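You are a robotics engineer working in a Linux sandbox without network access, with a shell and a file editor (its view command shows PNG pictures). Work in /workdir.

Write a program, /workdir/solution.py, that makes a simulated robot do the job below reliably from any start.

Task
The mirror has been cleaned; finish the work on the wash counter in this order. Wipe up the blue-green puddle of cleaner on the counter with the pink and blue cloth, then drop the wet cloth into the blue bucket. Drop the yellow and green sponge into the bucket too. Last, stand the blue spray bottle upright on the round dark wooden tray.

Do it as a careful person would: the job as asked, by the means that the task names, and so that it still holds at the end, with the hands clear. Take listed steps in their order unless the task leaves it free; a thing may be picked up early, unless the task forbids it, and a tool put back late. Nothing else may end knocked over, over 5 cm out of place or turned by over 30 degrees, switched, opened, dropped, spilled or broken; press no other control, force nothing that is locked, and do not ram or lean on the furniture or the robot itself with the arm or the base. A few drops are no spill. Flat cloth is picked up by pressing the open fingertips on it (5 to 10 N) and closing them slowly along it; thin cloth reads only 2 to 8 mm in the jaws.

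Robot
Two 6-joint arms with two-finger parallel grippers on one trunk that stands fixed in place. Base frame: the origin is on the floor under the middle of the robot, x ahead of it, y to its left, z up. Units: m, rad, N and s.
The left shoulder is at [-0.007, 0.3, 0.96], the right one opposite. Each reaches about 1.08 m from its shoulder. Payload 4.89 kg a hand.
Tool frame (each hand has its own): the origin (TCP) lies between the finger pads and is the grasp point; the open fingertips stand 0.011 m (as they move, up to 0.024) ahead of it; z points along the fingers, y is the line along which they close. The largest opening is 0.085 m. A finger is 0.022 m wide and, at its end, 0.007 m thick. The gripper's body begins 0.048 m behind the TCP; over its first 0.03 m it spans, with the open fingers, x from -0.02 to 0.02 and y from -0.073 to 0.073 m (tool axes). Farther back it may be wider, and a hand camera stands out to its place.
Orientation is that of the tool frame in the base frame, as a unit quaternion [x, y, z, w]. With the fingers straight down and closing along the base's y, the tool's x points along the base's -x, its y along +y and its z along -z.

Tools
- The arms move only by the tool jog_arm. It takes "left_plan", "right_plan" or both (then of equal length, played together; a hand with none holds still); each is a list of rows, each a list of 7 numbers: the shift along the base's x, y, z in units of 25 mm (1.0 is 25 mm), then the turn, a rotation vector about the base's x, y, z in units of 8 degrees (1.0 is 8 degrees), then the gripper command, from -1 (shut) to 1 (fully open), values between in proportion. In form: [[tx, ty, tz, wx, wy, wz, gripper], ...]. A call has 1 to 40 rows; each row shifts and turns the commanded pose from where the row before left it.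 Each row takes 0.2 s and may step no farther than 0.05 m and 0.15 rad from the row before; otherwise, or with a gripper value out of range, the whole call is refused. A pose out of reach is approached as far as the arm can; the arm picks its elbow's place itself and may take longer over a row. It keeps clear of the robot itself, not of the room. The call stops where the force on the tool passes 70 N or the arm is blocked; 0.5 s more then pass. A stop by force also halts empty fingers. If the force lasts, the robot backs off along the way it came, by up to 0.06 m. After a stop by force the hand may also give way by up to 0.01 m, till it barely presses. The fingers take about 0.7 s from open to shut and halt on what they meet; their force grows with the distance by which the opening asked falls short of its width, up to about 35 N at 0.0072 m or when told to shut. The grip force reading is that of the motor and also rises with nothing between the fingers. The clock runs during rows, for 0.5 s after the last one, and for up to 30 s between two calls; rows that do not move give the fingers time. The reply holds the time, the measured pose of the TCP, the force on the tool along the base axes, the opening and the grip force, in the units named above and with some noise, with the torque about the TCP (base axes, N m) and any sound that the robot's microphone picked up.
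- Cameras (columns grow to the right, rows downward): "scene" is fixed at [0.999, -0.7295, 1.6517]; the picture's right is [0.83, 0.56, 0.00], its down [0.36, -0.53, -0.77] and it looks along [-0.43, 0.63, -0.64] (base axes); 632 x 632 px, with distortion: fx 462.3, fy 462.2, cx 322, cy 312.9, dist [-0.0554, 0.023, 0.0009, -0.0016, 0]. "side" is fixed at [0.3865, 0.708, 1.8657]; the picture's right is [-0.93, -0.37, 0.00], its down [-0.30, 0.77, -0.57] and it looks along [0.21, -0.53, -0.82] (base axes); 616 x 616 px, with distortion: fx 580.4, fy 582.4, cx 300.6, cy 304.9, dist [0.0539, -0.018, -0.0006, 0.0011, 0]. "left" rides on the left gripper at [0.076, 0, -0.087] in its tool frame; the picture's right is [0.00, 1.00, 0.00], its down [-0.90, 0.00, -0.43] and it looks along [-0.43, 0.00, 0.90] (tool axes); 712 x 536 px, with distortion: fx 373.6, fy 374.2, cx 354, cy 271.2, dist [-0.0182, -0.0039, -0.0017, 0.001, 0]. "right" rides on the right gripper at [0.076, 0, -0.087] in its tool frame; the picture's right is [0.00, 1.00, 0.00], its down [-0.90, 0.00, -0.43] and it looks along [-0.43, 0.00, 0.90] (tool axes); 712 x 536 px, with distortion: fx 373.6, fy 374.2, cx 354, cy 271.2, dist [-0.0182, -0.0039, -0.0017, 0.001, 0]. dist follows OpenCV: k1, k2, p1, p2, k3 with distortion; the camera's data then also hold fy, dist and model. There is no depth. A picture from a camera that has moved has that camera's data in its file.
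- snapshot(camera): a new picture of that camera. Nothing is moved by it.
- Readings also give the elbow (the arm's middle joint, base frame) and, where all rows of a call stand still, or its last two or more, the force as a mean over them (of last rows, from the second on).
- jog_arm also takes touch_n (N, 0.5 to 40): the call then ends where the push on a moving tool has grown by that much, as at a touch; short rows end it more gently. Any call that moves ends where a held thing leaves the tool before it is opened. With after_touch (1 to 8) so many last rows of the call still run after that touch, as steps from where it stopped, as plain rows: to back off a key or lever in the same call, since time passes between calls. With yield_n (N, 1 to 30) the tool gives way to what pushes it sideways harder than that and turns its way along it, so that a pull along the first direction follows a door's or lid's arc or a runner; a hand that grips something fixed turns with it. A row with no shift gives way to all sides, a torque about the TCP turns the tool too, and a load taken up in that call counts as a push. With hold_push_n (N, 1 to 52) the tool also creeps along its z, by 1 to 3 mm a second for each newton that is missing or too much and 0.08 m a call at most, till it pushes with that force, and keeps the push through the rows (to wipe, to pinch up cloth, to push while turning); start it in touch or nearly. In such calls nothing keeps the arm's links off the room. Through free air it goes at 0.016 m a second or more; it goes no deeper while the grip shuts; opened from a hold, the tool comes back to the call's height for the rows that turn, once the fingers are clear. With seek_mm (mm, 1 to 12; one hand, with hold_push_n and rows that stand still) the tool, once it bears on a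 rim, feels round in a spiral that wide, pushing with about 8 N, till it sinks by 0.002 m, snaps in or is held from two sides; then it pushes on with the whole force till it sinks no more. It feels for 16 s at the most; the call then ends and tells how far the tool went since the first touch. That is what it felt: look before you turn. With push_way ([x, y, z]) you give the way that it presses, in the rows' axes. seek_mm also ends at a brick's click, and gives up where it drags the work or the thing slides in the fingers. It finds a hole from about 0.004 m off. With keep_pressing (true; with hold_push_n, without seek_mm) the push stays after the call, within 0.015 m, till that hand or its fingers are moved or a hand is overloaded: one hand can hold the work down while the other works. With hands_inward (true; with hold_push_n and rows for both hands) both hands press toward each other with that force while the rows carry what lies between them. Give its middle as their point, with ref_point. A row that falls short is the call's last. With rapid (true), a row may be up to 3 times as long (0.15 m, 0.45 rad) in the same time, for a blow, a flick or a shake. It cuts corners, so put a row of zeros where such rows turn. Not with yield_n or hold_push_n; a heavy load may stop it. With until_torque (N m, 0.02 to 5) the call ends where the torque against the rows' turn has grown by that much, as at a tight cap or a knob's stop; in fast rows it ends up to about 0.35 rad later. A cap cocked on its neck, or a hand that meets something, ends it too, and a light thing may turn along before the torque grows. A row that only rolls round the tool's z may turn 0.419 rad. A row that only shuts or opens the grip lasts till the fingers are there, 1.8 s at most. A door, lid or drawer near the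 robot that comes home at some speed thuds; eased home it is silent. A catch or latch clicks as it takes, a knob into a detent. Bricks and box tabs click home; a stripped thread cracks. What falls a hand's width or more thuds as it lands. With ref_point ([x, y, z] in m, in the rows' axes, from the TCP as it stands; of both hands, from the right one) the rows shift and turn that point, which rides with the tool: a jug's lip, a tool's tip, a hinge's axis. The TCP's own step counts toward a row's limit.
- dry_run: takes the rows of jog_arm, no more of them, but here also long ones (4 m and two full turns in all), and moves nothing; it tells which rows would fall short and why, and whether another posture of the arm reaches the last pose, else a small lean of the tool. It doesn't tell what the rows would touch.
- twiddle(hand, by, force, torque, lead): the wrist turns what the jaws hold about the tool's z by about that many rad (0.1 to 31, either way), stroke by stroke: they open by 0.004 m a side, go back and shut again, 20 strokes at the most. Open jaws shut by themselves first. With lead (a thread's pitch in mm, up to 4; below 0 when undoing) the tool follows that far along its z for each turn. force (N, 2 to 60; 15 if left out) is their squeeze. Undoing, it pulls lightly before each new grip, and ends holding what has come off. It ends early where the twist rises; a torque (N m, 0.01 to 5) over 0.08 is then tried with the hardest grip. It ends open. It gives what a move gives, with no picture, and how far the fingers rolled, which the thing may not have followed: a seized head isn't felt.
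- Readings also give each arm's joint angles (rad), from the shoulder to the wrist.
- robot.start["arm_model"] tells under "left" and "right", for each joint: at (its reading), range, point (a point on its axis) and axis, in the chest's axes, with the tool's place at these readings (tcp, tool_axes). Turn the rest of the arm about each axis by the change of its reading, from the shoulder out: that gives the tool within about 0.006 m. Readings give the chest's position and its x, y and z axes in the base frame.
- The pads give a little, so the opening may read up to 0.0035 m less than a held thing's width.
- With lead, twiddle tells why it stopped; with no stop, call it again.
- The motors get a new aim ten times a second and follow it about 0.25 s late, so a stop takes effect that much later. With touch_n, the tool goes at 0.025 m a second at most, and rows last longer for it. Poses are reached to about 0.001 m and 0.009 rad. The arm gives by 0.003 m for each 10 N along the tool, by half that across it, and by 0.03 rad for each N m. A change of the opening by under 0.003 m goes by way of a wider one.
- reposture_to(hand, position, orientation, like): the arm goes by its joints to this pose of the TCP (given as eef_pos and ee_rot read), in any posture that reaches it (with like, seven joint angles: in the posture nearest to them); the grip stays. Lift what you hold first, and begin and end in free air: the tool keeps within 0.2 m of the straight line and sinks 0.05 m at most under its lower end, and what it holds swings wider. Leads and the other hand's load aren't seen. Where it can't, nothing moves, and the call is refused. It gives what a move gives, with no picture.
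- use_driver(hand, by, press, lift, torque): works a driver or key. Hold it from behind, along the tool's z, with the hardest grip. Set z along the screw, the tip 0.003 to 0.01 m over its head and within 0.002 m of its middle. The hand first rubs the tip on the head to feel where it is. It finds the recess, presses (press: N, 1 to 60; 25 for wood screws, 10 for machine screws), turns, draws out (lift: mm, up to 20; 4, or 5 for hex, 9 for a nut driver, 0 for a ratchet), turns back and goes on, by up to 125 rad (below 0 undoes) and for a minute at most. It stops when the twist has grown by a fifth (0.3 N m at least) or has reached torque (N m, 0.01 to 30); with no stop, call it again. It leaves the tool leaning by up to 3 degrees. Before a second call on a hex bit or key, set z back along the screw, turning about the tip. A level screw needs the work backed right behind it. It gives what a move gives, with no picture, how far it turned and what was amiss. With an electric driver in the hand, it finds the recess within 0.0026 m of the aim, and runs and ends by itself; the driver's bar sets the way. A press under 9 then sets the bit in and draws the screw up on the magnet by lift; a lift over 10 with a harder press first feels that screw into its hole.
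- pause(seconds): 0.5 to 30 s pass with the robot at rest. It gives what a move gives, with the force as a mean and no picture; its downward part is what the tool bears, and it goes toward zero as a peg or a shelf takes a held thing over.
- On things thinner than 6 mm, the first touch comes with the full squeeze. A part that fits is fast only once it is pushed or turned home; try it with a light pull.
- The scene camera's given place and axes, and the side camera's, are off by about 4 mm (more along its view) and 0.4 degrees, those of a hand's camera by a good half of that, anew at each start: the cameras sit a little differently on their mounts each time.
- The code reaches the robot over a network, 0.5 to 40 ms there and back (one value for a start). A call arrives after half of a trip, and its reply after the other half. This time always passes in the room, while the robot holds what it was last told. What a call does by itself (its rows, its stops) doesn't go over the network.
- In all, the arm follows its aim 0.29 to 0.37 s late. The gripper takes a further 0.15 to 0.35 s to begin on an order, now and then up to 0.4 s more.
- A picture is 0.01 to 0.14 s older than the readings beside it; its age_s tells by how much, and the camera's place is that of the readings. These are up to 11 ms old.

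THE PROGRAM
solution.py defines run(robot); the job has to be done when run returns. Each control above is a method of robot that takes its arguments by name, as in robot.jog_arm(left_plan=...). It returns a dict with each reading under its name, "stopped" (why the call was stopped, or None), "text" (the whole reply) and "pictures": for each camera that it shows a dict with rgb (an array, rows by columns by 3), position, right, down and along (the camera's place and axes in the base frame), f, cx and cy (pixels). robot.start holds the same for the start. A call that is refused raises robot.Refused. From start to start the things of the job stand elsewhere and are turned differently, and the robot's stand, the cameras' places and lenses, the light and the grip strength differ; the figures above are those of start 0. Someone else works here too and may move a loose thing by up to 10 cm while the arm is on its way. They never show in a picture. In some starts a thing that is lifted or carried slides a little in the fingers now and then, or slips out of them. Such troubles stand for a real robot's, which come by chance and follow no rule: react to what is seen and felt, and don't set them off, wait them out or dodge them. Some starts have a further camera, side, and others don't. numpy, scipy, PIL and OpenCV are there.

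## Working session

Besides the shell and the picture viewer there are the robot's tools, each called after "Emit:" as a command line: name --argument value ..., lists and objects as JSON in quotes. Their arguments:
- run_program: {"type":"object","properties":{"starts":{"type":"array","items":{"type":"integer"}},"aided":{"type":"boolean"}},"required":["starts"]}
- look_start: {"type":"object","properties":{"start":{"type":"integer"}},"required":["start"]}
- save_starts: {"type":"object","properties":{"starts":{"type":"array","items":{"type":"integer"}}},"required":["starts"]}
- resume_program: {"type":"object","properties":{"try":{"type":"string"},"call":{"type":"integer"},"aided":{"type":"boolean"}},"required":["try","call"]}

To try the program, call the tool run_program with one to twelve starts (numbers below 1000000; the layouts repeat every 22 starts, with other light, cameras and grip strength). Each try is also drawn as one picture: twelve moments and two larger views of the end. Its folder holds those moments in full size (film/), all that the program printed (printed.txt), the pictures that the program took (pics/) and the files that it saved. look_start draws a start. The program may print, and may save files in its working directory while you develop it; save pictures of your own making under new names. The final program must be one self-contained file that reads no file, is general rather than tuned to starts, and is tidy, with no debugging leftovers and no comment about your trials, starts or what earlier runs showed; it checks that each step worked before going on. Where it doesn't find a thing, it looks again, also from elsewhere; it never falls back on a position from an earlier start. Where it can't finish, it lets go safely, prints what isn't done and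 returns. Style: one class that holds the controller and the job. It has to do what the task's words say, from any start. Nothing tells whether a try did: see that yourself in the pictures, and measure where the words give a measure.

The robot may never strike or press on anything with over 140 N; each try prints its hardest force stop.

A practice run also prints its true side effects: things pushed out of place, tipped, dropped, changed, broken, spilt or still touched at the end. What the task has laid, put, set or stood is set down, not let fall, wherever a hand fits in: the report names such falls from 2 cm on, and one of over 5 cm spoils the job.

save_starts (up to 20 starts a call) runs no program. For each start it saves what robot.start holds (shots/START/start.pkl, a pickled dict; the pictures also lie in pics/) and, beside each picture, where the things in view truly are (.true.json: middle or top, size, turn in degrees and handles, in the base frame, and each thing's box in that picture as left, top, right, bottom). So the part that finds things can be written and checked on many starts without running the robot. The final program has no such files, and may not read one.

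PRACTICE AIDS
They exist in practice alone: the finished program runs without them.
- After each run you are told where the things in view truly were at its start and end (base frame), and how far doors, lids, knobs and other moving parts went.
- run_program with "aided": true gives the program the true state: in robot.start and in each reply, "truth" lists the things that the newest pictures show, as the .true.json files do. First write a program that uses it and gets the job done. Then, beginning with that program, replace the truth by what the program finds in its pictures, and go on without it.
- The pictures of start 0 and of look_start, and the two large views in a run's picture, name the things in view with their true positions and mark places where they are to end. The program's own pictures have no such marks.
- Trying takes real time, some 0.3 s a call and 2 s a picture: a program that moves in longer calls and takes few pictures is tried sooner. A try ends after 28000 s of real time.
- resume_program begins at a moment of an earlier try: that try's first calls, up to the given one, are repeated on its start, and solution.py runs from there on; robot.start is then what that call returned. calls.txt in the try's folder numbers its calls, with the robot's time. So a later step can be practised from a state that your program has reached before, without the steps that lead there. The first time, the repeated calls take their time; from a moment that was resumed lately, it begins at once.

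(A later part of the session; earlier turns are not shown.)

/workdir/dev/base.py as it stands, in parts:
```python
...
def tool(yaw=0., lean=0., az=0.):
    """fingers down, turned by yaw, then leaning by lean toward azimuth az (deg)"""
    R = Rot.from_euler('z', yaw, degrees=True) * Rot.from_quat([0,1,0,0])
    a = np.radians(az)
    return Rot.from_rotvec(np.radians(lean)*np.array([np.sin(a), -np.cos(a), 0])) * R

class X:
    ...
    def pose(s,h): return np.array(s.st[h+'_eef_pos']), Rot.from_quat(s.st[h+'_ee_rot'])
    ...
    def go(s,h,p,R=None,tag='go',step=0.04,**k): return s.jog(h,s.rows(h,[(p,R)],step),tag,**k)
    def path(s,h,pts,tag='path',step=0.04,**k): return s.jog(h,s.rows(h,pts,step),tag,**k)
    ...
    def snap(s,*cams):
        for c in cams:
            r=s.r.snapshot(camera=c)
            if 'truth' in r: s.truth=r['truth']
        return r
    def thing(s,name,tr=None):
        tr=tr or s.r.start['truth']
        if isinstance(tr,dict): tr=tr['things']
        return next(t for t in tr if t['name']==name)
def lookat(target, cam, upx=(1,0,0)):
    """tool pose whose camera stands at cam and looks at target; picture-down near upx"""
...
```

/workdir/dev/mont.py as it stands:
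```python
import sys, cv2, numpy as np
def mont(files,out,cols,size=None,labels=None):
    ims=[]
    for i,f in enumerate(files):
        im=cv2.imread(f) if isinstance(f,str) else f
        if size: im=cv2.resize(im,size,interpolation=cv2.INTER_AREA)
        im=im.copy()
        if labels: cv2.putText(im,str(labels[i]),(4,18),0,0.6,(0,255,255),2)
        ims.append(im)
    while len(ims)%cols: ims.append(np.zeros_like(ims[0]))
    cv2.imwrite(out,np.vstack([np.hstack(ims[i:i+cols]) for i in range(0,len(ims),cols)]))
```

View /workdir/view/a.png

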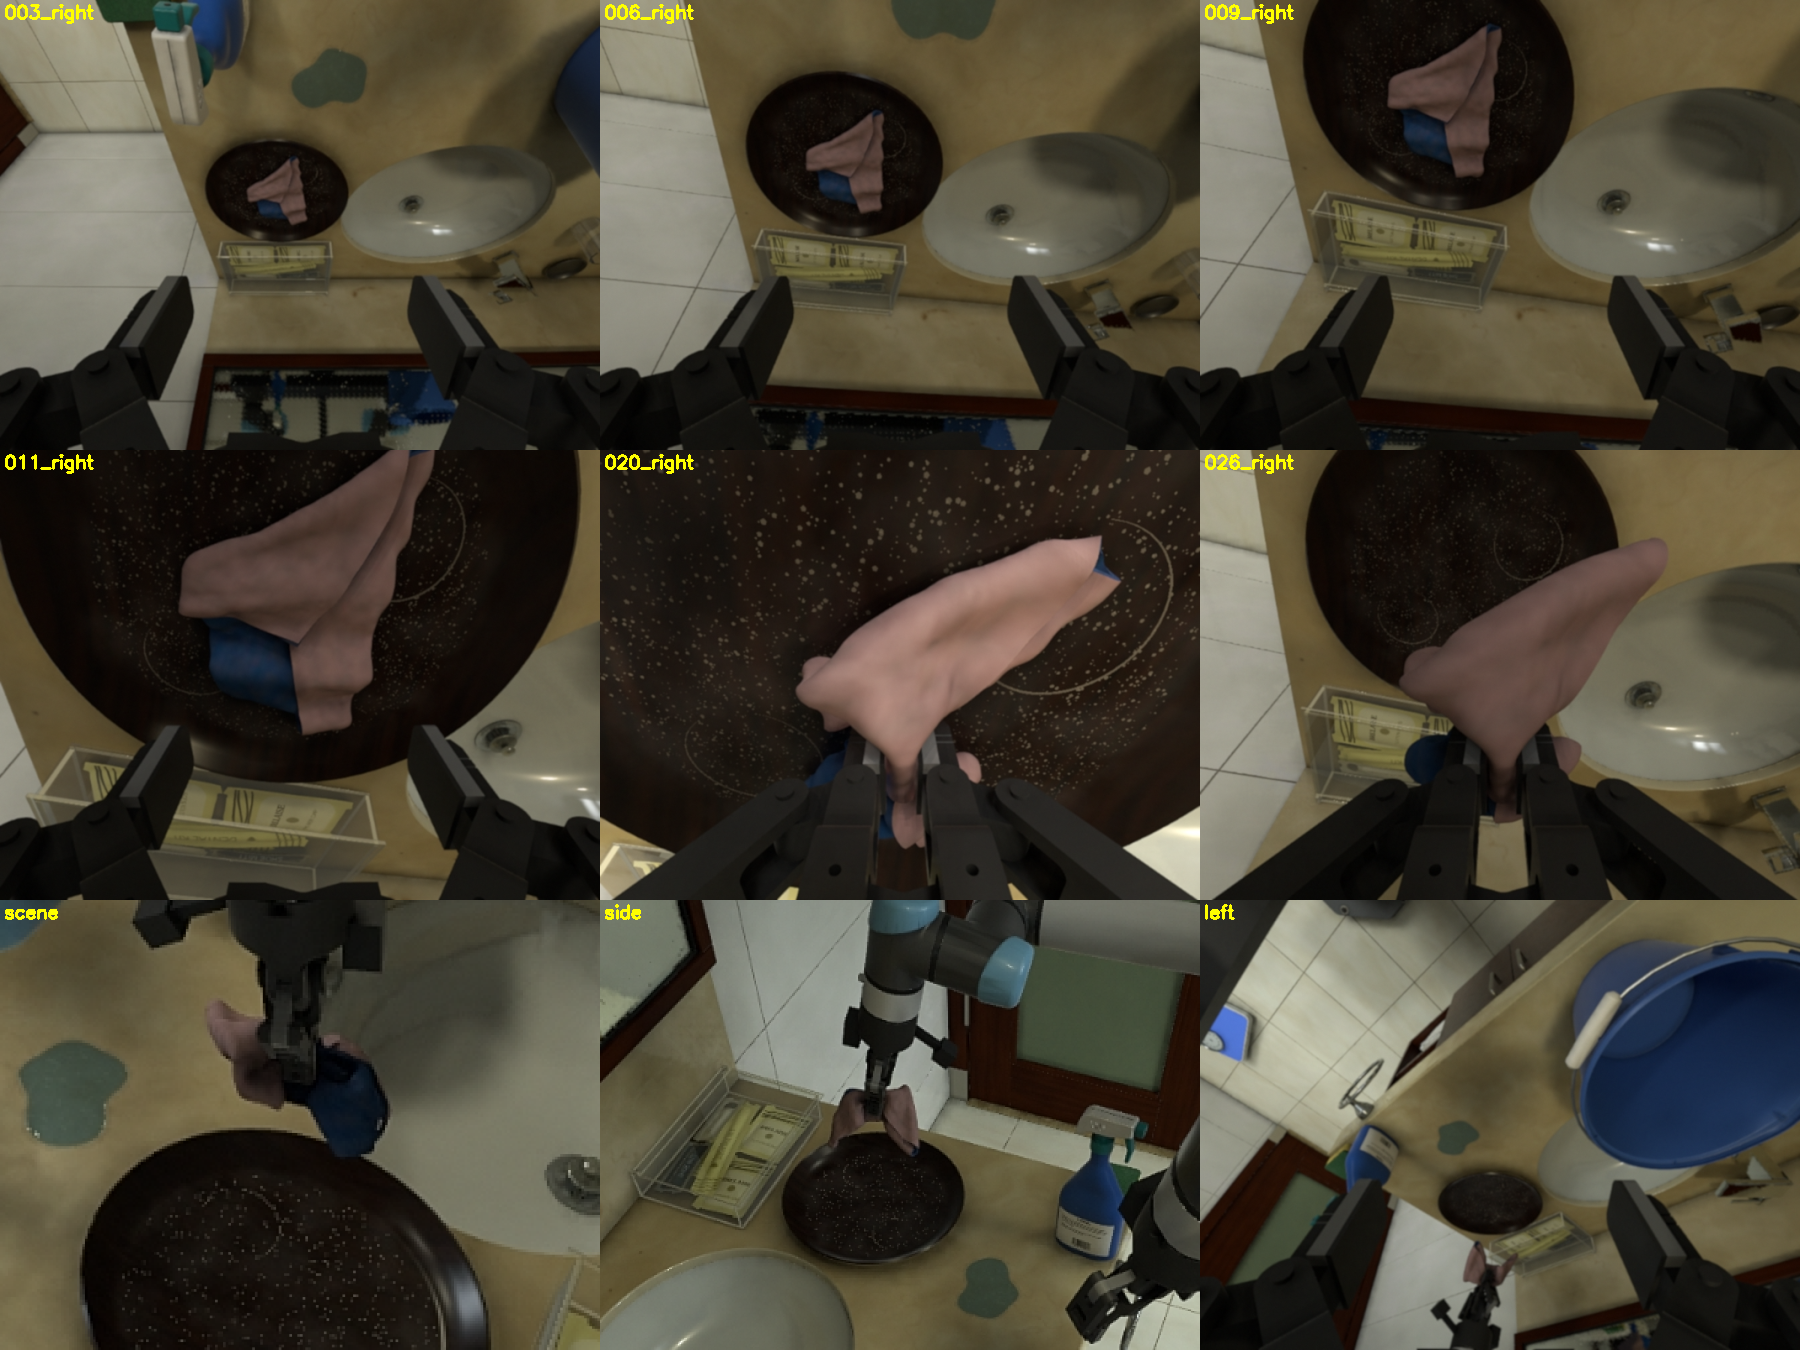

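```bash
cd /workdir; cat > dev/cam.py <<'E'
import numpy as np, cv2, json
def load(path):
    d=json.load(open(path+'.json')); d={k:(np.array(v,float) if isinstance(v,list) else v) for k,v in d.items()}
    d['rgb']=cv2.imread(path+'.png')[...,::-1].copy(); return d
def project(c,P):
    q=(np.asarray(P,float)-c['position'])@np.array([c['right'],c['down'],c['along']]).T
    x,y=q[...,0]/q[...,2],q[...,1]/q[...,2]
    k1,k2,p1,p2,k3=c['dist']; r2=x*x+y*y; g=1+k1*r2+k2*r2*r2+k3*r2**3
    return np.stack([c['f']*(x*g+2*p1*x*y+p2*(r2+2*x*x))+c['cx'],c['fy']*(y*g+p1*(r2+2*y*y)+2*p2*x*y)+c['cy']],-1)
def rays(c,uv):
    K=np.array([[c['f'],0,c['cx']],[0,c['fy'],c['cy']],[0,0,1]])
    n=cv2.undistortPoints(np.asarray(uv,float).reshape(-1,1,2),K,c['dist']).reshape(-1,2)
    return n[:,:1]*c['right']+n[:,1:]*c['down']+c['along']
def plane(c,uv,z):
    d=rays(c,uv); return c['position']+d*((z-c['position'][2])/d[:,2:])
def ortho(c,z,x0,x1,y0,y1,res=0.001):
    X,Y=np.meshgrid(np.arange(x0,x1,res),np.arange(y0,y1,res),indexing='ij')
    uv=project(c,np.stack([X,Y,0*X+z],-1)).astype(np.float32)
    return cv2.remap(c['rgb'],uv[...,0],uv[...,1],cv2.INTER_LINEAR)
E
python3 -c "
import sys; sys.path.insert(0,'dev')
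from cam import *
c=load('runs/003_start0/pics/003_right')
print(plane(c,np.array([[330,78],[293,90],[367,65],[345,48],[320,108]])*712/600,0.8))
"
cat > dev/e2.py <<'E'
def run(robot):
    x=X(robot); x.grip['left']=1; x.grip['right']=-1
    P=np.array([0.682,-0.097,0.8])
    p,R=lookat(P,np.array([0.52,0.16,1.18]),(0.7,-0.7,0))
    x.go('left',p,R); x.snap('left')
    R=tool(0,0,0)
    x.path('right',[([0.80,-0.10,1.05],R),([0.70,-0.02,1.05],R),([0.69,-0.02,0.9],R)])
    x.go('right',[0.69,-0.02,0.80],step=0.01,touch_n=5); x.snap('right','left','scene')
    p,_=x.pose('right')
    x.go('right',p+[0,-0.12,0],step=0.015,hold_push_n=8); x.snap('right','left','scene')
    p,_=x.pose('right')
    x.path('right',[(p+[0,0,0.1],None),([0.8,-0.1,1.0],None)]); x.snap('right','left','scene')
E
cat dev/base.py dev/e2.py > solution.py
```

```text
[[ 0.67815485 -0.10155907  0.8       ]
 [ 0.69767792 -0.16044881  0.8       ]
 [ 0.65811055 -0.04622551  0.8       ]
 [ 0.63374526 -0.08274394  0.8       ]
 [ 0.72938627 -0.11476436  0.8       ]]
```

Emit:
resume_program --try "003_start0" --call 26 --aided true

```text
start 0: the program ran to its end; ended at 37 s after 15 calls; force stops 0; side effects: cloth is still touched; cloth was laid on the spill, not wiped over it; picture: runs/004_start0/film.png
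truly, at the start (base frame, m): cleaning cloth middle [0.92, -0.19, 0.817]; bucket middle [0.65, 0.365, 0.932], turned -62.0 degrees; sponge middle [0.552, -0.361, 0.816]; glass cleaner spray middle [0.562, -0.243, 0.935], turned -6.0 degrees; round tray top [0.92, -0.196, 0.805], turned -177.0 degrees; glass cleaner spray trigger middle [0.525, -0.239, 1.025], turned to -0.0 degrees (shut 0.0, open 20.0); bucket handle middle [0.533, 0.302, 1.038], turned to 93.0 degrees (shut 93.0, open -93.0)
truly, at the end (base frame, m): cleaning cloth middle [0.798, -0.097, 0.976]; bucket middle [0.65, 0.365, 0.932], turned -62.0 degrees; sponge middle [0.552, -0.361, 0.816]; glass cleaner spray middle [0.562, -0.236, 0.936], turned -7.0 degrees; round tray top [0.92, -0.196, 0.805], turned -177.0 degrees; bucket handle middle [0.533, 0.302, 1.038], turned to 93.0 degrees (shut 93.0, open -93.0); round tray middle [0.92, -0.196, 0.815], turned -177.0 degrees; glass cleaner spray trigger middle [0.526, -0.227, 1.026], turned to -0.0 degrees (shut 0.0, open 20.0); shower cap sachet middle [1.156, -0.144, 0.808]; amenity box lid middle [1.188, -0.21, 0.859], turned to -0.0 degrees (shut 0.0, open 100.0); cotton buds sachet middle [1.159, -0.28, 0.808]
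truly, parts that move: glass cleaner spray trigger turns from 0 (shut) to 20 (open) degrees: -0 at the start, -0 to -0 on the way, -0 at the end; bucket handle turns from 93 (shut) to -93 (open) degrees: 93 at the start, 93 to 93 on the way, 93 at the end; amenity box lid turns from 0 (shut) to 100 (open) degrees: -0 at the start, -0 to -0 on the way, -0 at the end; basin stopper slides from 0 (shut) to 13 (open) mm: 13 at the start, 13 to 13 on the way, 13 at the end; towel ring turns from 0 (shut) to 100 (open) degrees: 0 at the start, 0 to 0 on the way, 0 at the end
[go] t=25.1 real=13.3 p=[0.5751, 0.0861, 1.1116] F=[0.1, -0.7, 0.3] T=[0.0, 0.0, -0.02] w=0.085 gf=0.0 stop=None pics=[]
      ["left joints allow a turn about the tool's z of: [2.443, -3.491]"]
[path] t=28.1 real=20.2 p=[0.6916, -0.021, 0.9004] F=[-0.4, 0.7, -0.7] T=[-0.02, 0.0, 0.09] w=0.0098 gf=32.4 stop=None pics=[]
      ["right joints allow a turn about the tool's z of: [2.618, -3.316]"]
[go] t=32.5 real=37.2 p=[0.6969, -0.0116, 0.8557] F=[0.7, 0.8, 0.1] T=[-0.04, 0.02, 0.14] w=0.0098 gf=33.0 stop=stopped in row 9 (right hand): the arm was blocked (forearm on something outside); the commanded pose is now the measured one pics=[]
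      ["right joints allow a turn about the tool's z of: [2.618, -3.316]", 'the right forearm leant on something, up to 79 N', 'hardest press of base, trunk or arm so far: 77 N', 'stops so far: 1', 'stopped in row 9 (right hand): the arm was blocked (forearm on something outside); the commanded pose is now the measured one']
[go] t=35.2 real=21.5 p=[0.7091, -0.0864, 0.8619] F=[0.0, 0.2, -0.6] T=[0.0, -0.01, 0.12] w=0.0098 gf=33.4 stop=stopped in row 7 (right hand): the arm was blocked (forearm on something outside); the commanded pose is now the measured one pics=[]
      ["right joints allow a turn about the tool's z of: [2.793, -3.316]", 'the right forearm leant on something, up to 81 N', 'hardest press of base, trunk or arm so far: 80 N', 'stops so far: 2', 'stopped in row 7 (right hand): the arm was blocked (forearm on something outside); the commanded pose is now the measured one']
[path] t=37.3 real=14.3 p=[0.7991, -0.1002, 0.9998] F=[0.4, 0.1, -0.2] T=[-0.01, 0.01, 0.08] w=0.0098 gf=33.1 stop=None pics=[]
      ["right joints allow a turn about the tool's z of: [2.793, -3.142]", 'hardest press of base, trunk or arm so far: 80 N', 'stops so far: 2']
```

```bash
cd /workdir; cat > dev/kin.py <<'E'
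import numpy as np
from scipy.spatial.transform import Rotation as Rot
DOWN = np.diag([-1.0, 1.0, -1.0]); UP=np.array([0,0,1.0])
def unit(v): return v/np.linalg.norm(v,axis=-1,keepdims=True)
def axes_of(pose):
    pose=np.atleast_2d(pose); z=0*pose[:,0]
    r=Rot.from_rotvec(np.c_[z,z,pose[:,3]])*Rot.from_rotvec(np.c_[pose[:,5],-pose[:,4],z])
    return r.as_matrix()@DOWN
def pose_of(p,R,near):
    M=R@DOWN
    b=M[2]   # base z seen in the leaned frame
    ang=np.arctan2(np.hypot(b[0],b[1]),b[2]); t=np.cross(b,UP); t=t/max(np.linalg.norm(t),1e-9)*ang
    Z=M@Rot.from_rotvec(t).as_matrix().T
    yaw=np.arctan2(Z[1,0],Z[0,0]); yaw=near+(yaw-near+np.pi)%(2*np.pi)-np.pi
    return np.r_[p,yaw,-t[1],t[0]]
def hand_spheres(width):
    h=width/2
    S=[(0,0,-0.255,.045),(0,0,-0.22,.045),(0,0,-0.18,.043),(0,0,-0.14,.043),(0,0,-0.105,.043),(-0.045,0,-0.11,.025),(0.055,0,-0.12,.015),(0.082,0,-0.1,.026)]
    for s in(-1,1):
        S+=[(0,s*0.047,-0.085,.024),(0,s*(0.025+0.7*h),-0.055,.021),(0,s*(h+0.012),-0.028,.016),(0,s*(h+0.003),0.0,.012)]
    return np.array(S)
def skeleton(hand,poses,width=0.085,load=None):
    base=np.array([0.06,0.42 if hand=='left' else -0.42,0.96]); sg=-1 if hand=='left' else 1
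    poses=np.atleast_2d(poses); R=axes_of(poses); P=poses[:,:3]; a=R[:,:,2]
    W3=P-0.242*a; d=W3-base; rad=np.hypot(d[:,0],d[:,1])
    az=np.arctan2(d[:,1],d[:,0])-sg*np.arcsin(np.clip(0.134/rad,0,1))
    u=np.c_[np.cos(az),np.sin(az),0*az]; l=np.cross(UP,u)
    w=np.cross(a,l); s5=np.linalg.norm(w,axis=1); w/=s5[:,None]
    W2=W3-0.1*w; W1=W2-sg*0.127*l
    r=((W1-base)*u).sum(1); h=W1[:,2]-base[2]; D=np.hypot(r,h)
    el=np.arctan2(h,r)+np.arccos(np.clip((0.425**2+D**2-0.392**2)/(2*0.425*D),-1,1))
    E=base+0.425*(np.cos(el)[:,None]*u+np.sin(el)[:,None]*UP)
    roll=np.arctan2((R[:,:,1]*w).sum(1),-(R[:,:,0]*w).sum(1))
    ok=(D<0.805)&(D>0.25)&(r>0.1)&(s5>0.4)&(abs(roll)<2.9)
    n=sg*l; C=[];rr=[]
    def limb(A,B,k,r0,r1):
        for t in np.linspace(0,1,k): C.append(A+t*(B-A)); rr.append(r0+t*(r1-r0))
    limb(base+0.138*n+0.4*(E-base),E+0.138*n,5,.055,.06)
    limb(E+0.16*n,E+0.02*n,4,.062,.06)
    limb(E+0.007*n,W1,12,.048,.042)
    limb(W1-0.018*n,W2,5,.044,.044)
    limb(W2-0.015*w,W3,4,.044,.044)
    S=hand_spheres(width)
    if load is not None: S=np.vstack([S,load])
    H=P[:,None]+np.einsum('nij,mj->nmi',R,S[:,:3])
    return np.concatenate([np.stack(C,1),H],1),np.r_[rr,S[:,3]],ok,dict(E=E,D=D,roll=roll,az=az)
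def box_sdf(C,c,yaw,half,rnd=0.):
    q=C-c; cs,sn=np.cos(yaw),np.sin(yaw)
    q=np.abs(np.stack([q[...,0]*cs+q[...,1]*sn,q[...,1]*cs-q[...,0]*sn,q[...,2]],-1))-(np.array(half)-rnd)
    return np.linalg.norm(np.maximum(q,0),axis=-1)+np.minimum(q.max(-1),0)-rnd
def bottle_sdf(C,b):
    return np.minimum(box_sdf(C,[b[0],b[1],0.87],b[2],[0.052,0.029,0.1],0.02),box_sdf(C,[b[0],b[1],1.02],b[2],[0.056,0.018,0.05],0.005))
def bucket_sdf(C,b):
    r=np.hypot(C[...,0]-b[0],C[...,1]-b[1]); z=np.clip(C[...,2],0.8,1.065)
    wall=0.098+(z-0.8)/0.265*0.04
    return np.hypot(r-wall,C[...,2]-z)-0.012
E
cat > dev/t_kin.py <<'E'
import sys,pickle,json,glob; sys.path.insert(0,'dev')
from kin import *
d=pickle.load(open('shots/0/start.pkl','rb'))
for h in('left','right'):
    ps=pose_of(np.array(d[h+'_eef_pos']),Rot.from_quat(d[h+'_ee_rot']).as_matrix(),0)
    C,r,ok,i=skeleton(h,ps); print(ps,ok,i,d[h+'_elbow'],d[h+'_joint angles'])
p=np.array([.5,0,1,1.0,.3,-.4]); print(pose_of(p[:3],axes_of(p)[0],0), axes_of([0,0,0,0,.3,0])[0][:,2],axes_of([0,0,0,0,0,.3])[0][:,2])
for p in ([0.6969, -0.0116, 0.8557],[0.7091, -0.0864, 0.8619],[0.6916, -0.021, 0.9004]):
    C,r,ok,i=skeleton('right',np.r_[p,0,0,0]); print((bottle_sdf(C,[0.562,-0.243,-0.1])-r).min())
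E
python3 dev/t_kin.py
```

```text
[ 0.378   0.0883  1.2958  0.     -0.      0.    ] [ True] {'E': array([[0.04147655, 0.43037503, 1.38446936]]), 'D': array([0.67017781]), 'roll': array([-0.51056653]), 'az': array([-0.51056653])} [0.0358, 0.4255, 1.3848] [0.511, -0.051, 0.0, 1.218, 1.169, 1.571, 0.511]
[ 0.3769 -0.2879  1.3093  0.     -0.      0.    ] [ True] {'E': array([[-0.06880297, -0.41922677,  1.36501136]]), 'D': array([0.62955179]), 'roll': array([-0.00600313]), 'az': array([-0.00600313])} [-0.0702, -0.4102, 1.3634] [-0.005, -0.309, 0.0, 1.384, 1.075, 1.571, -0.005]
[ 0.5  0.   1.   1.   0.3 -0.4] [ 0.29552021  0.         -0.95533649] [ 0.          0.29552021 -0.95533649]
0.026764296132419547
0.0028466310917446697
0.0474382162439473
```

```bash
cd /workdir; ls runs/004_start0/pics runs/004_start0/film | tr '\n' ' '; python3 -c "
import sys,glob; sys.path.insert(0,'dev')
from mont import *
f=sorted(glob.glob('runs/004_start0/pics/*.png'))[-9:]
mont(f,'view/a.png',3,(600,450),[x.split('/')[-1] for x in f])
"
```

```text
runs/004_start0/film: 00_0s.png 01_6s.png 02_6s.png 03_15s.png 04_21s.png 05_28s.png 06_28s.png 07_33s.png 08_35s.png 09_37s.png 10_37s.png 11_37s.png  runs/004_start0/pics: 030_left.json 030_left.png 032_left.json 032_left.png 036_right.json 036_right.png 037_left.json 037_left.png 038_scene.json 038_scene.png 040_right.json 040_right.png 041_left.json 041_left.png 042_scene.json 042_scene.png 044_right.json 044_right.png 045_left.json 045_left.png 046_scene.json 046_scene.png 
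```

View /workdir/view/a.png

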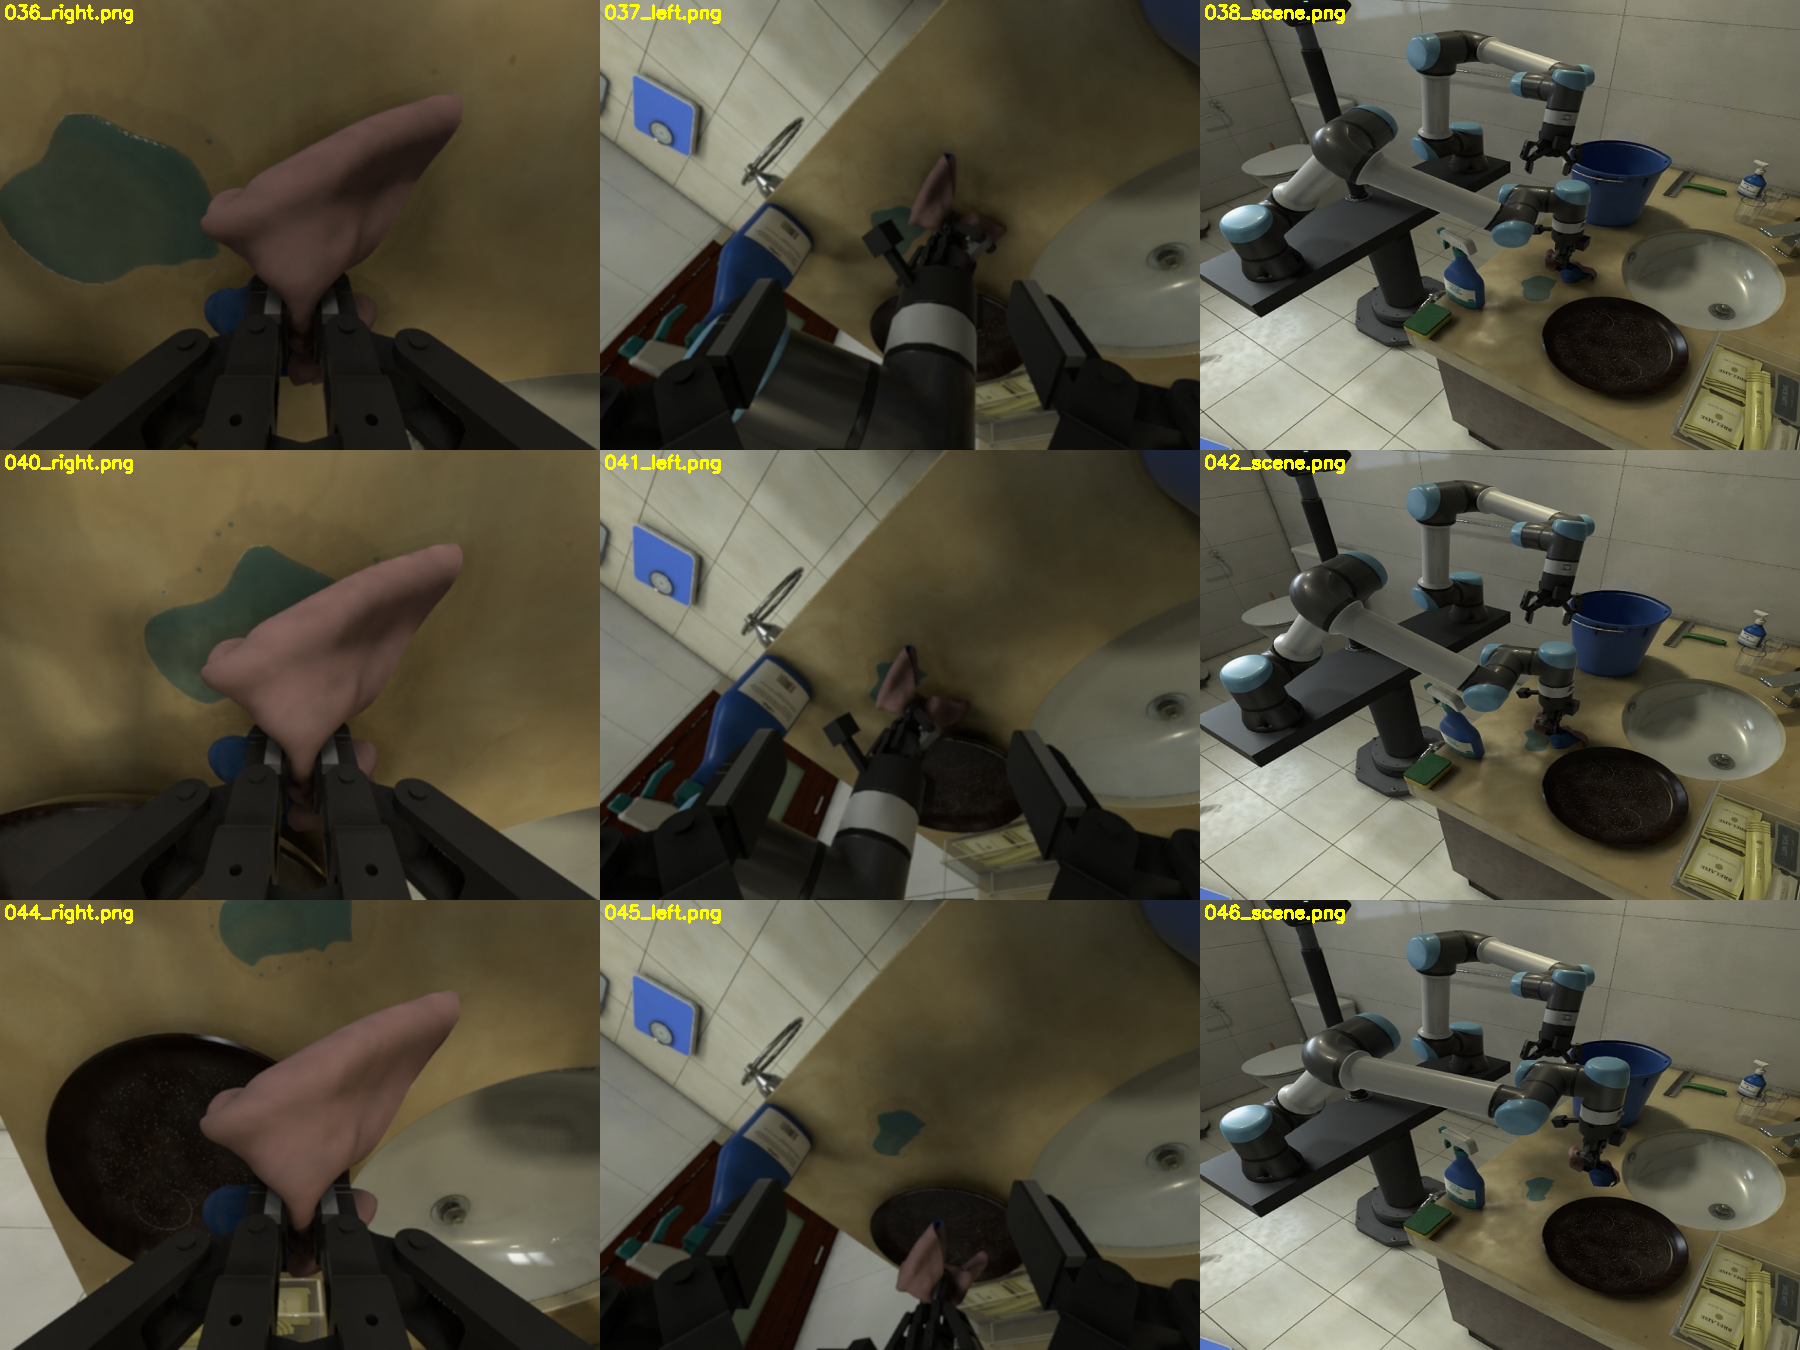

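```bash
cd /workdir; cat > dev/e3.py <<'E'
def run(robot):
    x=X(robot)
    b=np.array(x.thing('glass cleaner spray')['centre']); print(b)
    x.go('left',[0.35,0.35,1.3],tool(0,0,0))
    p,R=lookat(b+[0,0,0.03],b+np.array([-0.03,0,0.40]),(1,0,0)); x.go('right',p,R); x.snap('right')
    p,R=lookat(b+[0,0,0.0],b+np.array([-0.33,0,0.22]),(0,0,-1)); 
    p,R=lookat(b+[0,0,0.0],b+np.array([-0.33,0,0.25]),(1,0,0)); x.path('right',[([0.4,b[1],1.3],None),(p,R)]); x.snap('right')
    p,R=lookat(b+[0,0,0.0],b+np.array([0,0.30,0.25]),(0,-1,0)); x.path('right',[([0.45,b[1],1.3],tool(0,0,0)),(p+[0,0,0.1],R),(p,R)]); x.snap('right')
    x.go('right',[0.7,-0.1,1.25],tool(0,0,0))
    # lower the forearm toward the bottle
    x.go('right',[0.72,-0.12,0.93],tool(0,0,0))
    for z in np.arange(0.925,0.835,-0.005):
        x.go('right',[0.72,-0.12,z],tool(0,0,0))
        if 'leant' in x.st['text'] or x.st['stopped']: print(x.st['text']); break
    x.snap('scene','side'); print(x.thing('glass cleaner spray',x.truth))
    x.go('right',[0.72,-0.12,1.1],tool(0,0,0))
E
cat dev/base.py dev/e3.py > solution.py
```

```text
(no output)
```

Emit:
run_program --starts '[5]' --aided true

```text
start 5: the program ran to its end; ended at 33 s after 28 calls; force stops 0; side effects: none; picture: runs/005_start5/film.png
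truly, at the start (base frame, m): cleaning cloth middle [0.936, -0.146, 0.818]; bucket middle [0.669, 0.303, 0.932], turned 163.0 degrees; sponge middle [0.574, -0.138, 0.816]; glass cleaner spray middle [0.573, -0.292, 0.935], turned -89.0 degrees; round tray top [0.942, -0.145, 0.805], turned -90.0 degrees; glass cleaner spray trigger middle [0.572, -0.255, 1.025], turned to -0.0 degrees (shut 0.0, open 20.0)
truly, at the end (base frame, m): cleaning cloth middle [0.936, -0.146, 0.818]; bucket middle [0.669, 0.303, 0.932], turned 163.0 degrees; sponge middle [0.574, -0.138, 0.816]; glass cleaner spray middle [0.573, -0.292, 0.935], turned -89.0 degrees; round tray top [0.942, -0.145, 0.805], turned -90.0 degrees; glass cleaner spray trigger middle [0.572, -0.255, 1.025], turned to -0.0 degrees (shut 0.0, open 20.0); round tray middle [0.942, -0.145, 0.815], turned -90.0 degrees
truly, parts that move: glass cleaner spray trigger turns from 0 (shut) to 20 (open) degrees: -0 at the start, -0 to -0 on the way, -0 at the end; towel ring turns from 0 (shut) to 100 (open) degrees: 0 at the start, 0 to 0 on the way, 0 at the end
eal=0.7 p=[0.72, -0.1196, 0.8743] F=[0.4, -0.4, -0.1] T=[-0.05, 0.01, 0.0] w=0.0852 gf=0.0 stop=None pics=[]
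      ["right joints allow a turn about the tool's z of: [2.793, -3.316]"]
[go] t=28.1 real=0.8 p=[0.7195, -0.1201, 0.8701] F=[0.1, 0.1, 0.8] T=[0.03, -0.02, -0.02] w=0.0852 gf=0.1 stop=None pics=[]
      ["right joints allow a turn about the tool's z of: [2.793, -3.142]"]
[go] t=28.9 real=0.8 p=[0.7192, -0.1202, 0.8651] F=[-0.1, -0.5, -0.5] T=[-0.02, 0.01, -0.02] w=0.0852 gf=0.1 stop=None pics=[]
      ["right joints allow a turn about the tool's z of: [2.793, -3.142]"]
[go] t=29.7 real=0.7 p=[0.7202, -0.1195, 0.8598] F=[0.7, 0.1, -0.2] T=[-0.02, 0.0, 0.0] w=0.0852 gf=0.1 stop=None pics=[]
      ["right joints allow a turn about the tool's z of: [2.793, -3.142]"]
[go] t=30.5 real=1.4 p=[0.7207, -0.1207, 0.8552] F=[-0.8, -0.4, -1.1] T=[0.0, 0.01, 0.03] w=0.0852 gf=0.1 stop=None pics=[]
      ["right joints allow a turn about the tool's z of: [2.793, -3.316]"]
[go] t=31.3 real=0.8 p=[0.7207, -0.1197, 0.8516] F=[-0.1, -0.2, -0.1] T=[0.01, -0.01, 0.02] w=0.0852 gf=0.1 stop=None pics=[]
      ["right joints allow a turn about the tool's z of: [2.793, -3.142]", 'the right forearm leant on something, up to 9 N']
clock: 31.3
left_eef_pos: [0.3498, 0.3497, 1.3003]
left_ee_rot: [0.0, 1.0, 0.0, 0.0]
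left_wrist_force: [-0.2, 0.5, -0.1]
left_wrist_torque: [-0.01, 0.01, 0.02]
left_gripper_width: 0.0854
left_gripper_force: 0.0
left_joint angles: [-0.229, -0.421, 0.0, 1.473, 1.052, 1.571, -0.229]
left_elbow: [-0.1099, 0.3757, 1.3474]
right_eef_pos: [0.7207, -0.1197, 0.8516]
right_ee_rot: [-0.001, 1.0, -0.003, 0.0]
right_wrist_force: [-0.1, -0.2, -0.1]
right_wrist_torque: [0.01, -0.01, 0.02]
right_gripper_width: 0.0852
right_gripper_force: 0.1
right_joint angles: [0.243, 0.696, 0.0, 1.388, 2.082, 1.576, 0.241]
right_elbow: [0.3215, -0.3484, 1.2871]
right joints allow a turn about the tool's z of: [2.793, -3.142]
the right forearm leant on something, up to 9 N
chest position: [-0.0003, 0.0001, 0.96]
chest axes: [[1.0, 0.0, 0.0001], [0.0, 1.0, -0.0001], [-0.0001, 0.0001, 1.0]]
{'name': 'glass cleaner spray', 'centre': [0.573, -0.292, 0.935], 'size': [0.111, 0.058, 0.27], 'yaw': -89.0, 'tilt': 0, 'foot_top_z': [0.8, 1.07]}
[go] t=33.4 real=2.0 p=[0.7197, -0.1205, 1.0977] F=[-0.5, 0.1, -1.0] T=[0.0, 0.0, -0.01] w=0.0852 gf=0.0 stop=None pics=[]
      ["right joints allow a turn about the tool's z of: [2.793, -3.142]", 'the right forearm leant on something, up to 9 N']
```

```bash
cd /workdir; ls runs/005_start5/pics | grep png| tr '\n' ' '; python3 - <<'E'
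import sys,glob; sys.path.insert(0,'dev')
from kin import *; from cam import *; from mont import *
C,r,ok,i=skeleton('right',np.r_[0.7207, -0.1197, 0.8530,0,0,0]); d=(bottle_sdf(C,[0.573,-0.292,np.radians(-89)])-r)[0]; print(d.min(),d.argmin(),C[0,d.argmin()])
f=sorted(glob.glob('runs/005_start5/pics/*_right.png'))[1:]
cs=[load(x[:-4]) for x in f]
b=np.array([0.573,-0.292,0.8]); yaw=np.radians(-89); ex=np.array([np.cos(yaw),np.sin(yaw),0]); ey=np.cross(UP,ex)
def view(c,o,a,bb,ra,rb,res=0.0004):
    A,B=np.meshgrid(np.arange(ra[0],ra[1],res),np.arange(rb[1],rb[0],-res))
    uv=project(c,o+A[...,None]*a+B[...,None]*bb).astype(np.float32)
    im=cv2.remap(c['rgb'],uv[...,0],uv[...,1],cv2.INTER_CUBIC)[...,::-1].copy()
    im=cv2.convertScaleAbs(im,alpha=1.4)
    for k in np.arange(np.ceil(ra[0]/0.02)*0.02,ra[1],0.02): x=int((k-ra[0])/res); im[::4,x]=(0,0,255); cv2.putText(im,'%d'%round(k*1000),(x,12),0,0.4,(0,255,255))
    for k in np.arange(np.ceil(rb[0]/0.02)*0.02,rb[1],0.02): y=min(int((rb[1]-k)/res),im.shape[0]-1); im[y,::4]=(0,0,255); cv2.putText(im,'%d'%round(k*1000),(0,y),0,0.4,(0,255,255))
    return im
ims=[view(cs[0],b+[0,0,0.265],ey,ex,(-.09,.09),(-.15,.15)),view(cs[1],b,ex,UP,(-.09,.09),(-0.01,.29)),view(cs[2],b,ey,UP,(-.09,.09),(-0.01,.29))]
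h=min(i.shape[0] for i in ims)
top=np.hstack([i[:h] for i in ims])
bot=np.hstack([cv2.resize(c['rgb'][...,::-1],(top.shape[1]//3,340)) for c in cs])
cv2.imwrite('view/a.png',np.vstack([top[:,:bot.shape[1]],bot]))
E
```

```text
000_left.png 000_right.png 000_scene.png 000_side.png 003_right.png 006_right.png 009_right.png 031_scene.png 032_side.png 0.01325681590678459 19 [ 0.6237141 -0.2743031  1.1124527]
```

View /workdir/view/a.png

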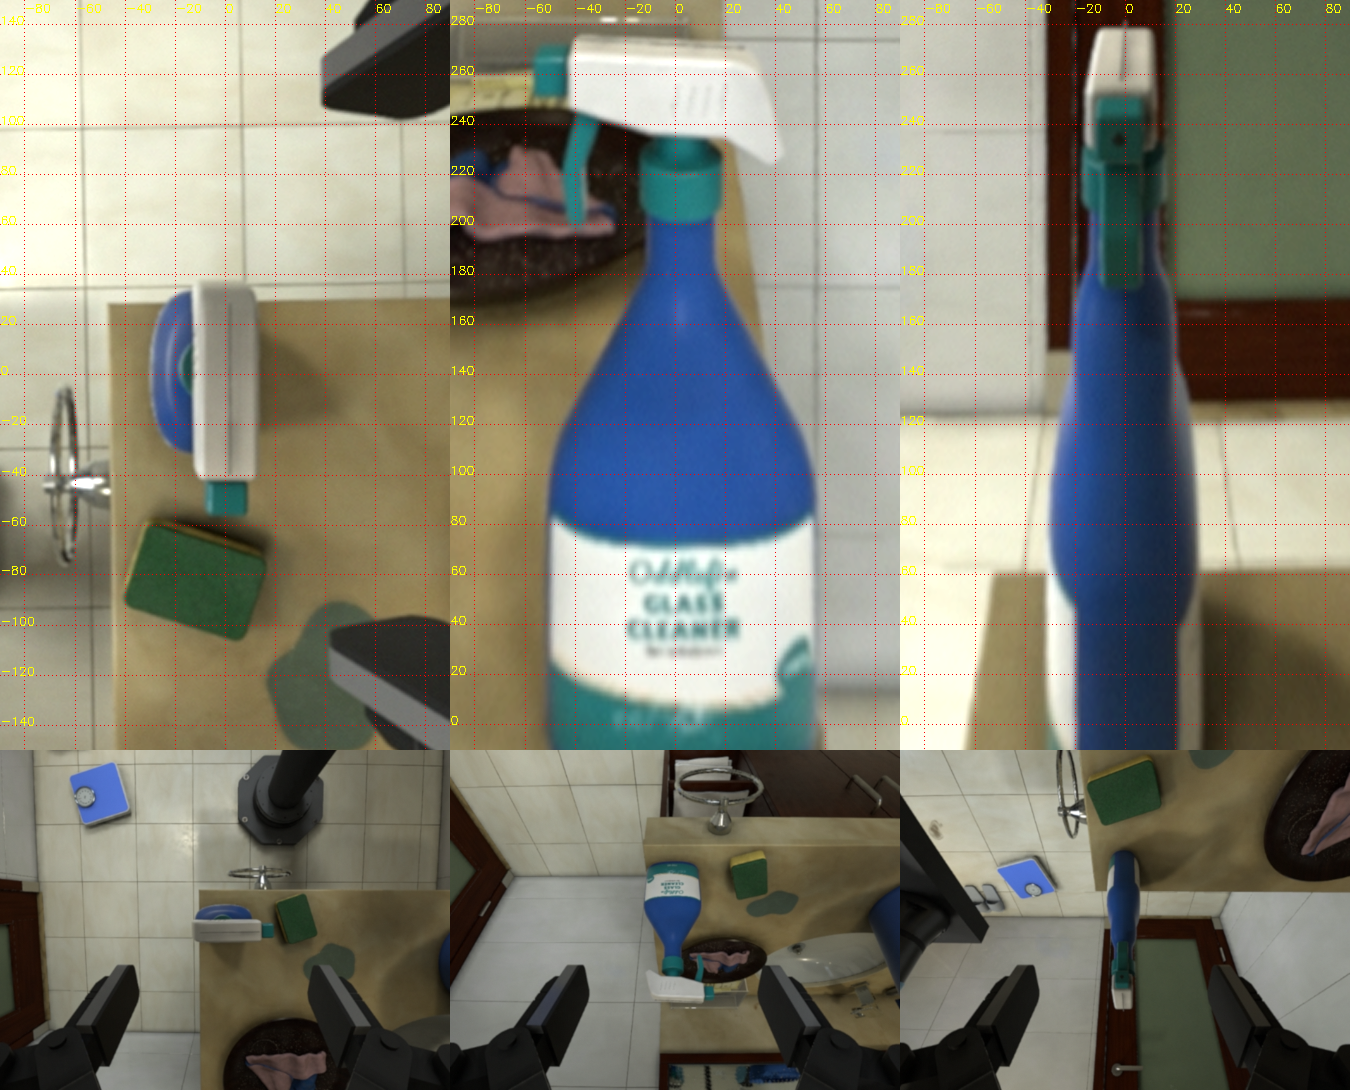

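```bash
cd /workdir; cat > dev/data.py <<'E'
import pickle, json, glob, numpy as np
def start(s):
    d=pickle.load(open(f'/workdir/shots/{s}/start.pkl','rb')); T={}
    for f in glob.glob(f'/workdir/shots/{s}/pics/*.true.json'):
        for t in json.load(open(f))['things']: T.setdefault(t['name'],{}).update(t)
    return d,T
E
cat > dev/t_col.py <<'E'
import sys; sys.path.insert(0,'dev')
from cam import *; from data import *
def logc(rgb): 
    L=np.log(rgb.astype(np.float32)+4); return np.stack([L[...,0]-L[...,1],L[...,2]-L[...,1],L[...,1]],-1)
out={}
for s in range(40):
    d,T=start(s)
    for cn in ('right','left'):
        c=d['pictures'][cn]; F=logc(cv2.GaussianBlur(c['rgb'],(0,0),1))
        o=logc(ortho(c,0.8,0.5,0.8,-0.3,0.3,0.004)).reshape(-1,3); m=(o[:,1]<-0.2)&(o[:,0]>-0.1)&(o[:,2]>3.5); ref=np.median(o[m],0)
        out.setdefault('ref',[]).append(ref)
        out.setdefault('counter spread',[]).append(np.percentile(o[m]-ref,97,axis=0));out['counter spread'].append(np.percentile(o[m]-ref,3,axis=0))
        def add(n,P):
            u,v=project(c,P).round().astype(int)
            if 0<=u<712 and 0<=v<536 and (v<320 or 250<u<470): out.setdefault(n,[]).append(F[v,u]-ref)
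        b=np.array(T['glass cleaner spray']['centre']); y=np.radians(T['glass cleaner spray']['yaw']); ex=np.array([np.cos(y),np.sin(y),0])
        add('head',b+[0,0,0.135]); add('bottle',b+[0,0,0.0]); add('nozzle',b+[0,0,0.128]-0.049*ex)
        add('sponge',np.array(T['sponge']['centre'])+[0,0,0.016])
        add('bucket',np.array(T['bucket']['centre'])+[0,0,-0.07])
        add('tray',np.array(T['round tray']['top'])+[-0.05,0.09,0])
        add('cloth',np.array(T['cleaning cloth']['centre'])+[-0.01,0,0.01])
        add('puddle',np.array(T['bucket']['centre'])*0+[T['round tray']['top'][0]-0.25,T['round tray']['top'][1]+0.09,0.8])
np.set_printoptions(precision=2,suppress=True,linewidth=150)
for k,v in out.items():
    v=np.array(v); print(k,len(v)); print(np.percentile(v,[3,15,30,50,70,85,97],axis=0).T)
E
python3 dev/t_col.py
```

```text
ref 80
[[ 0.04  0.08  0.1   0.11  0.13  0.14  0.18]
 [-0.46 -0.42 -0.41 -0.39 -0.37 -0.35 -0.32]
 [ 4.14  4.25  4.31  4.41  4.47  4.52  4.59]]
counter spread 160
[[-0.23 -0.08 -0.05 -0.01  0.03  0.03  0.03]
 [-0.09 -0.07 -0.06  0.    0.1   0.14  0.18]
 [-0.63 -0.56 -0.48 -0.09  0.26  0.3   0.35]]
head 39
[[-0.09 -0.09 -0.09 -0.09 -0.08 -0.08 -0.07]
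 [ 0.25  0.27  0.28  0.28  0.29  0.29  0.3 ]
 [ 0.21  0.28  0.36  0.45  0.47  0.59  0.66]]
bottle 49
[[-0.85 -0.8  -0.77 -0.73 -0.67 -0.66 -0.61]
 [ 0.91  0.93  0.94  0.96  0.98  0.99  1.01]
 [-0.64 -0.42 -0.35 -0.31 -0.25 -0.19 -0.12]]
nozzle 36
[[-1.3  -1.23 -1.18 -1.12 -1.   -0.84 -0.51]
 [ 0.28  0.3   0.31  0.32  0.33  0.35  0.36]
 [-0.32 -0.26 -0.19 -0.16 -0.07  0.01  0.06]]
sponge 79
[[-0.66 -0.64 -0.62 -0.61 -0.6  -0.59 -0.58]
 [-0.11 -0.09 -0.08 -0.07 -0.06 -0.05 -0.03]
 [-0.59 -0.53 -0.45 -0.37 -0.31 -0.25 -0.15]]
tray 63
[[-0.09  0.1   0.12  0.14  0.18  0.23  0.34]
 [ 0.04  0.1   0.15  0.2   0.27  0.3   0.34]
 [-2.05 -1.67 -1.44 -1.3  -1.06 -0.64  0.35]]
cloth 43
[[-0.69 -0.09  0.02  0.09  0.11  0.14  0.15]
 [ 0.26  0.28  0.31  0.37  0.38  0.43  0.48]
 [-0.81 -0.59 -0.51 -0.32 -0.2  -0.05  0.52]]
puddle 77
[[-0.27 -0.26 -0.25 -0.24 -0.24 -0.22 -0.01]
 [ 0.03  0.12  0.14  0.16  0.17  0.18  0.19]
 [-0.54 -0.43 -0.38 -0.33 -0.27 -0.18  0.13]]
bucket 49
[[-0.57 -0.52 -0.46 -0.45 -0.43 -0.4  -0.17]
 [ 0.47  0.8   0.82  0.84  0.86  0.88  0.9 ]
 [-0.7  -0.62 -0.58 -0.51 -0.39 -0.29 -0.06]]
```

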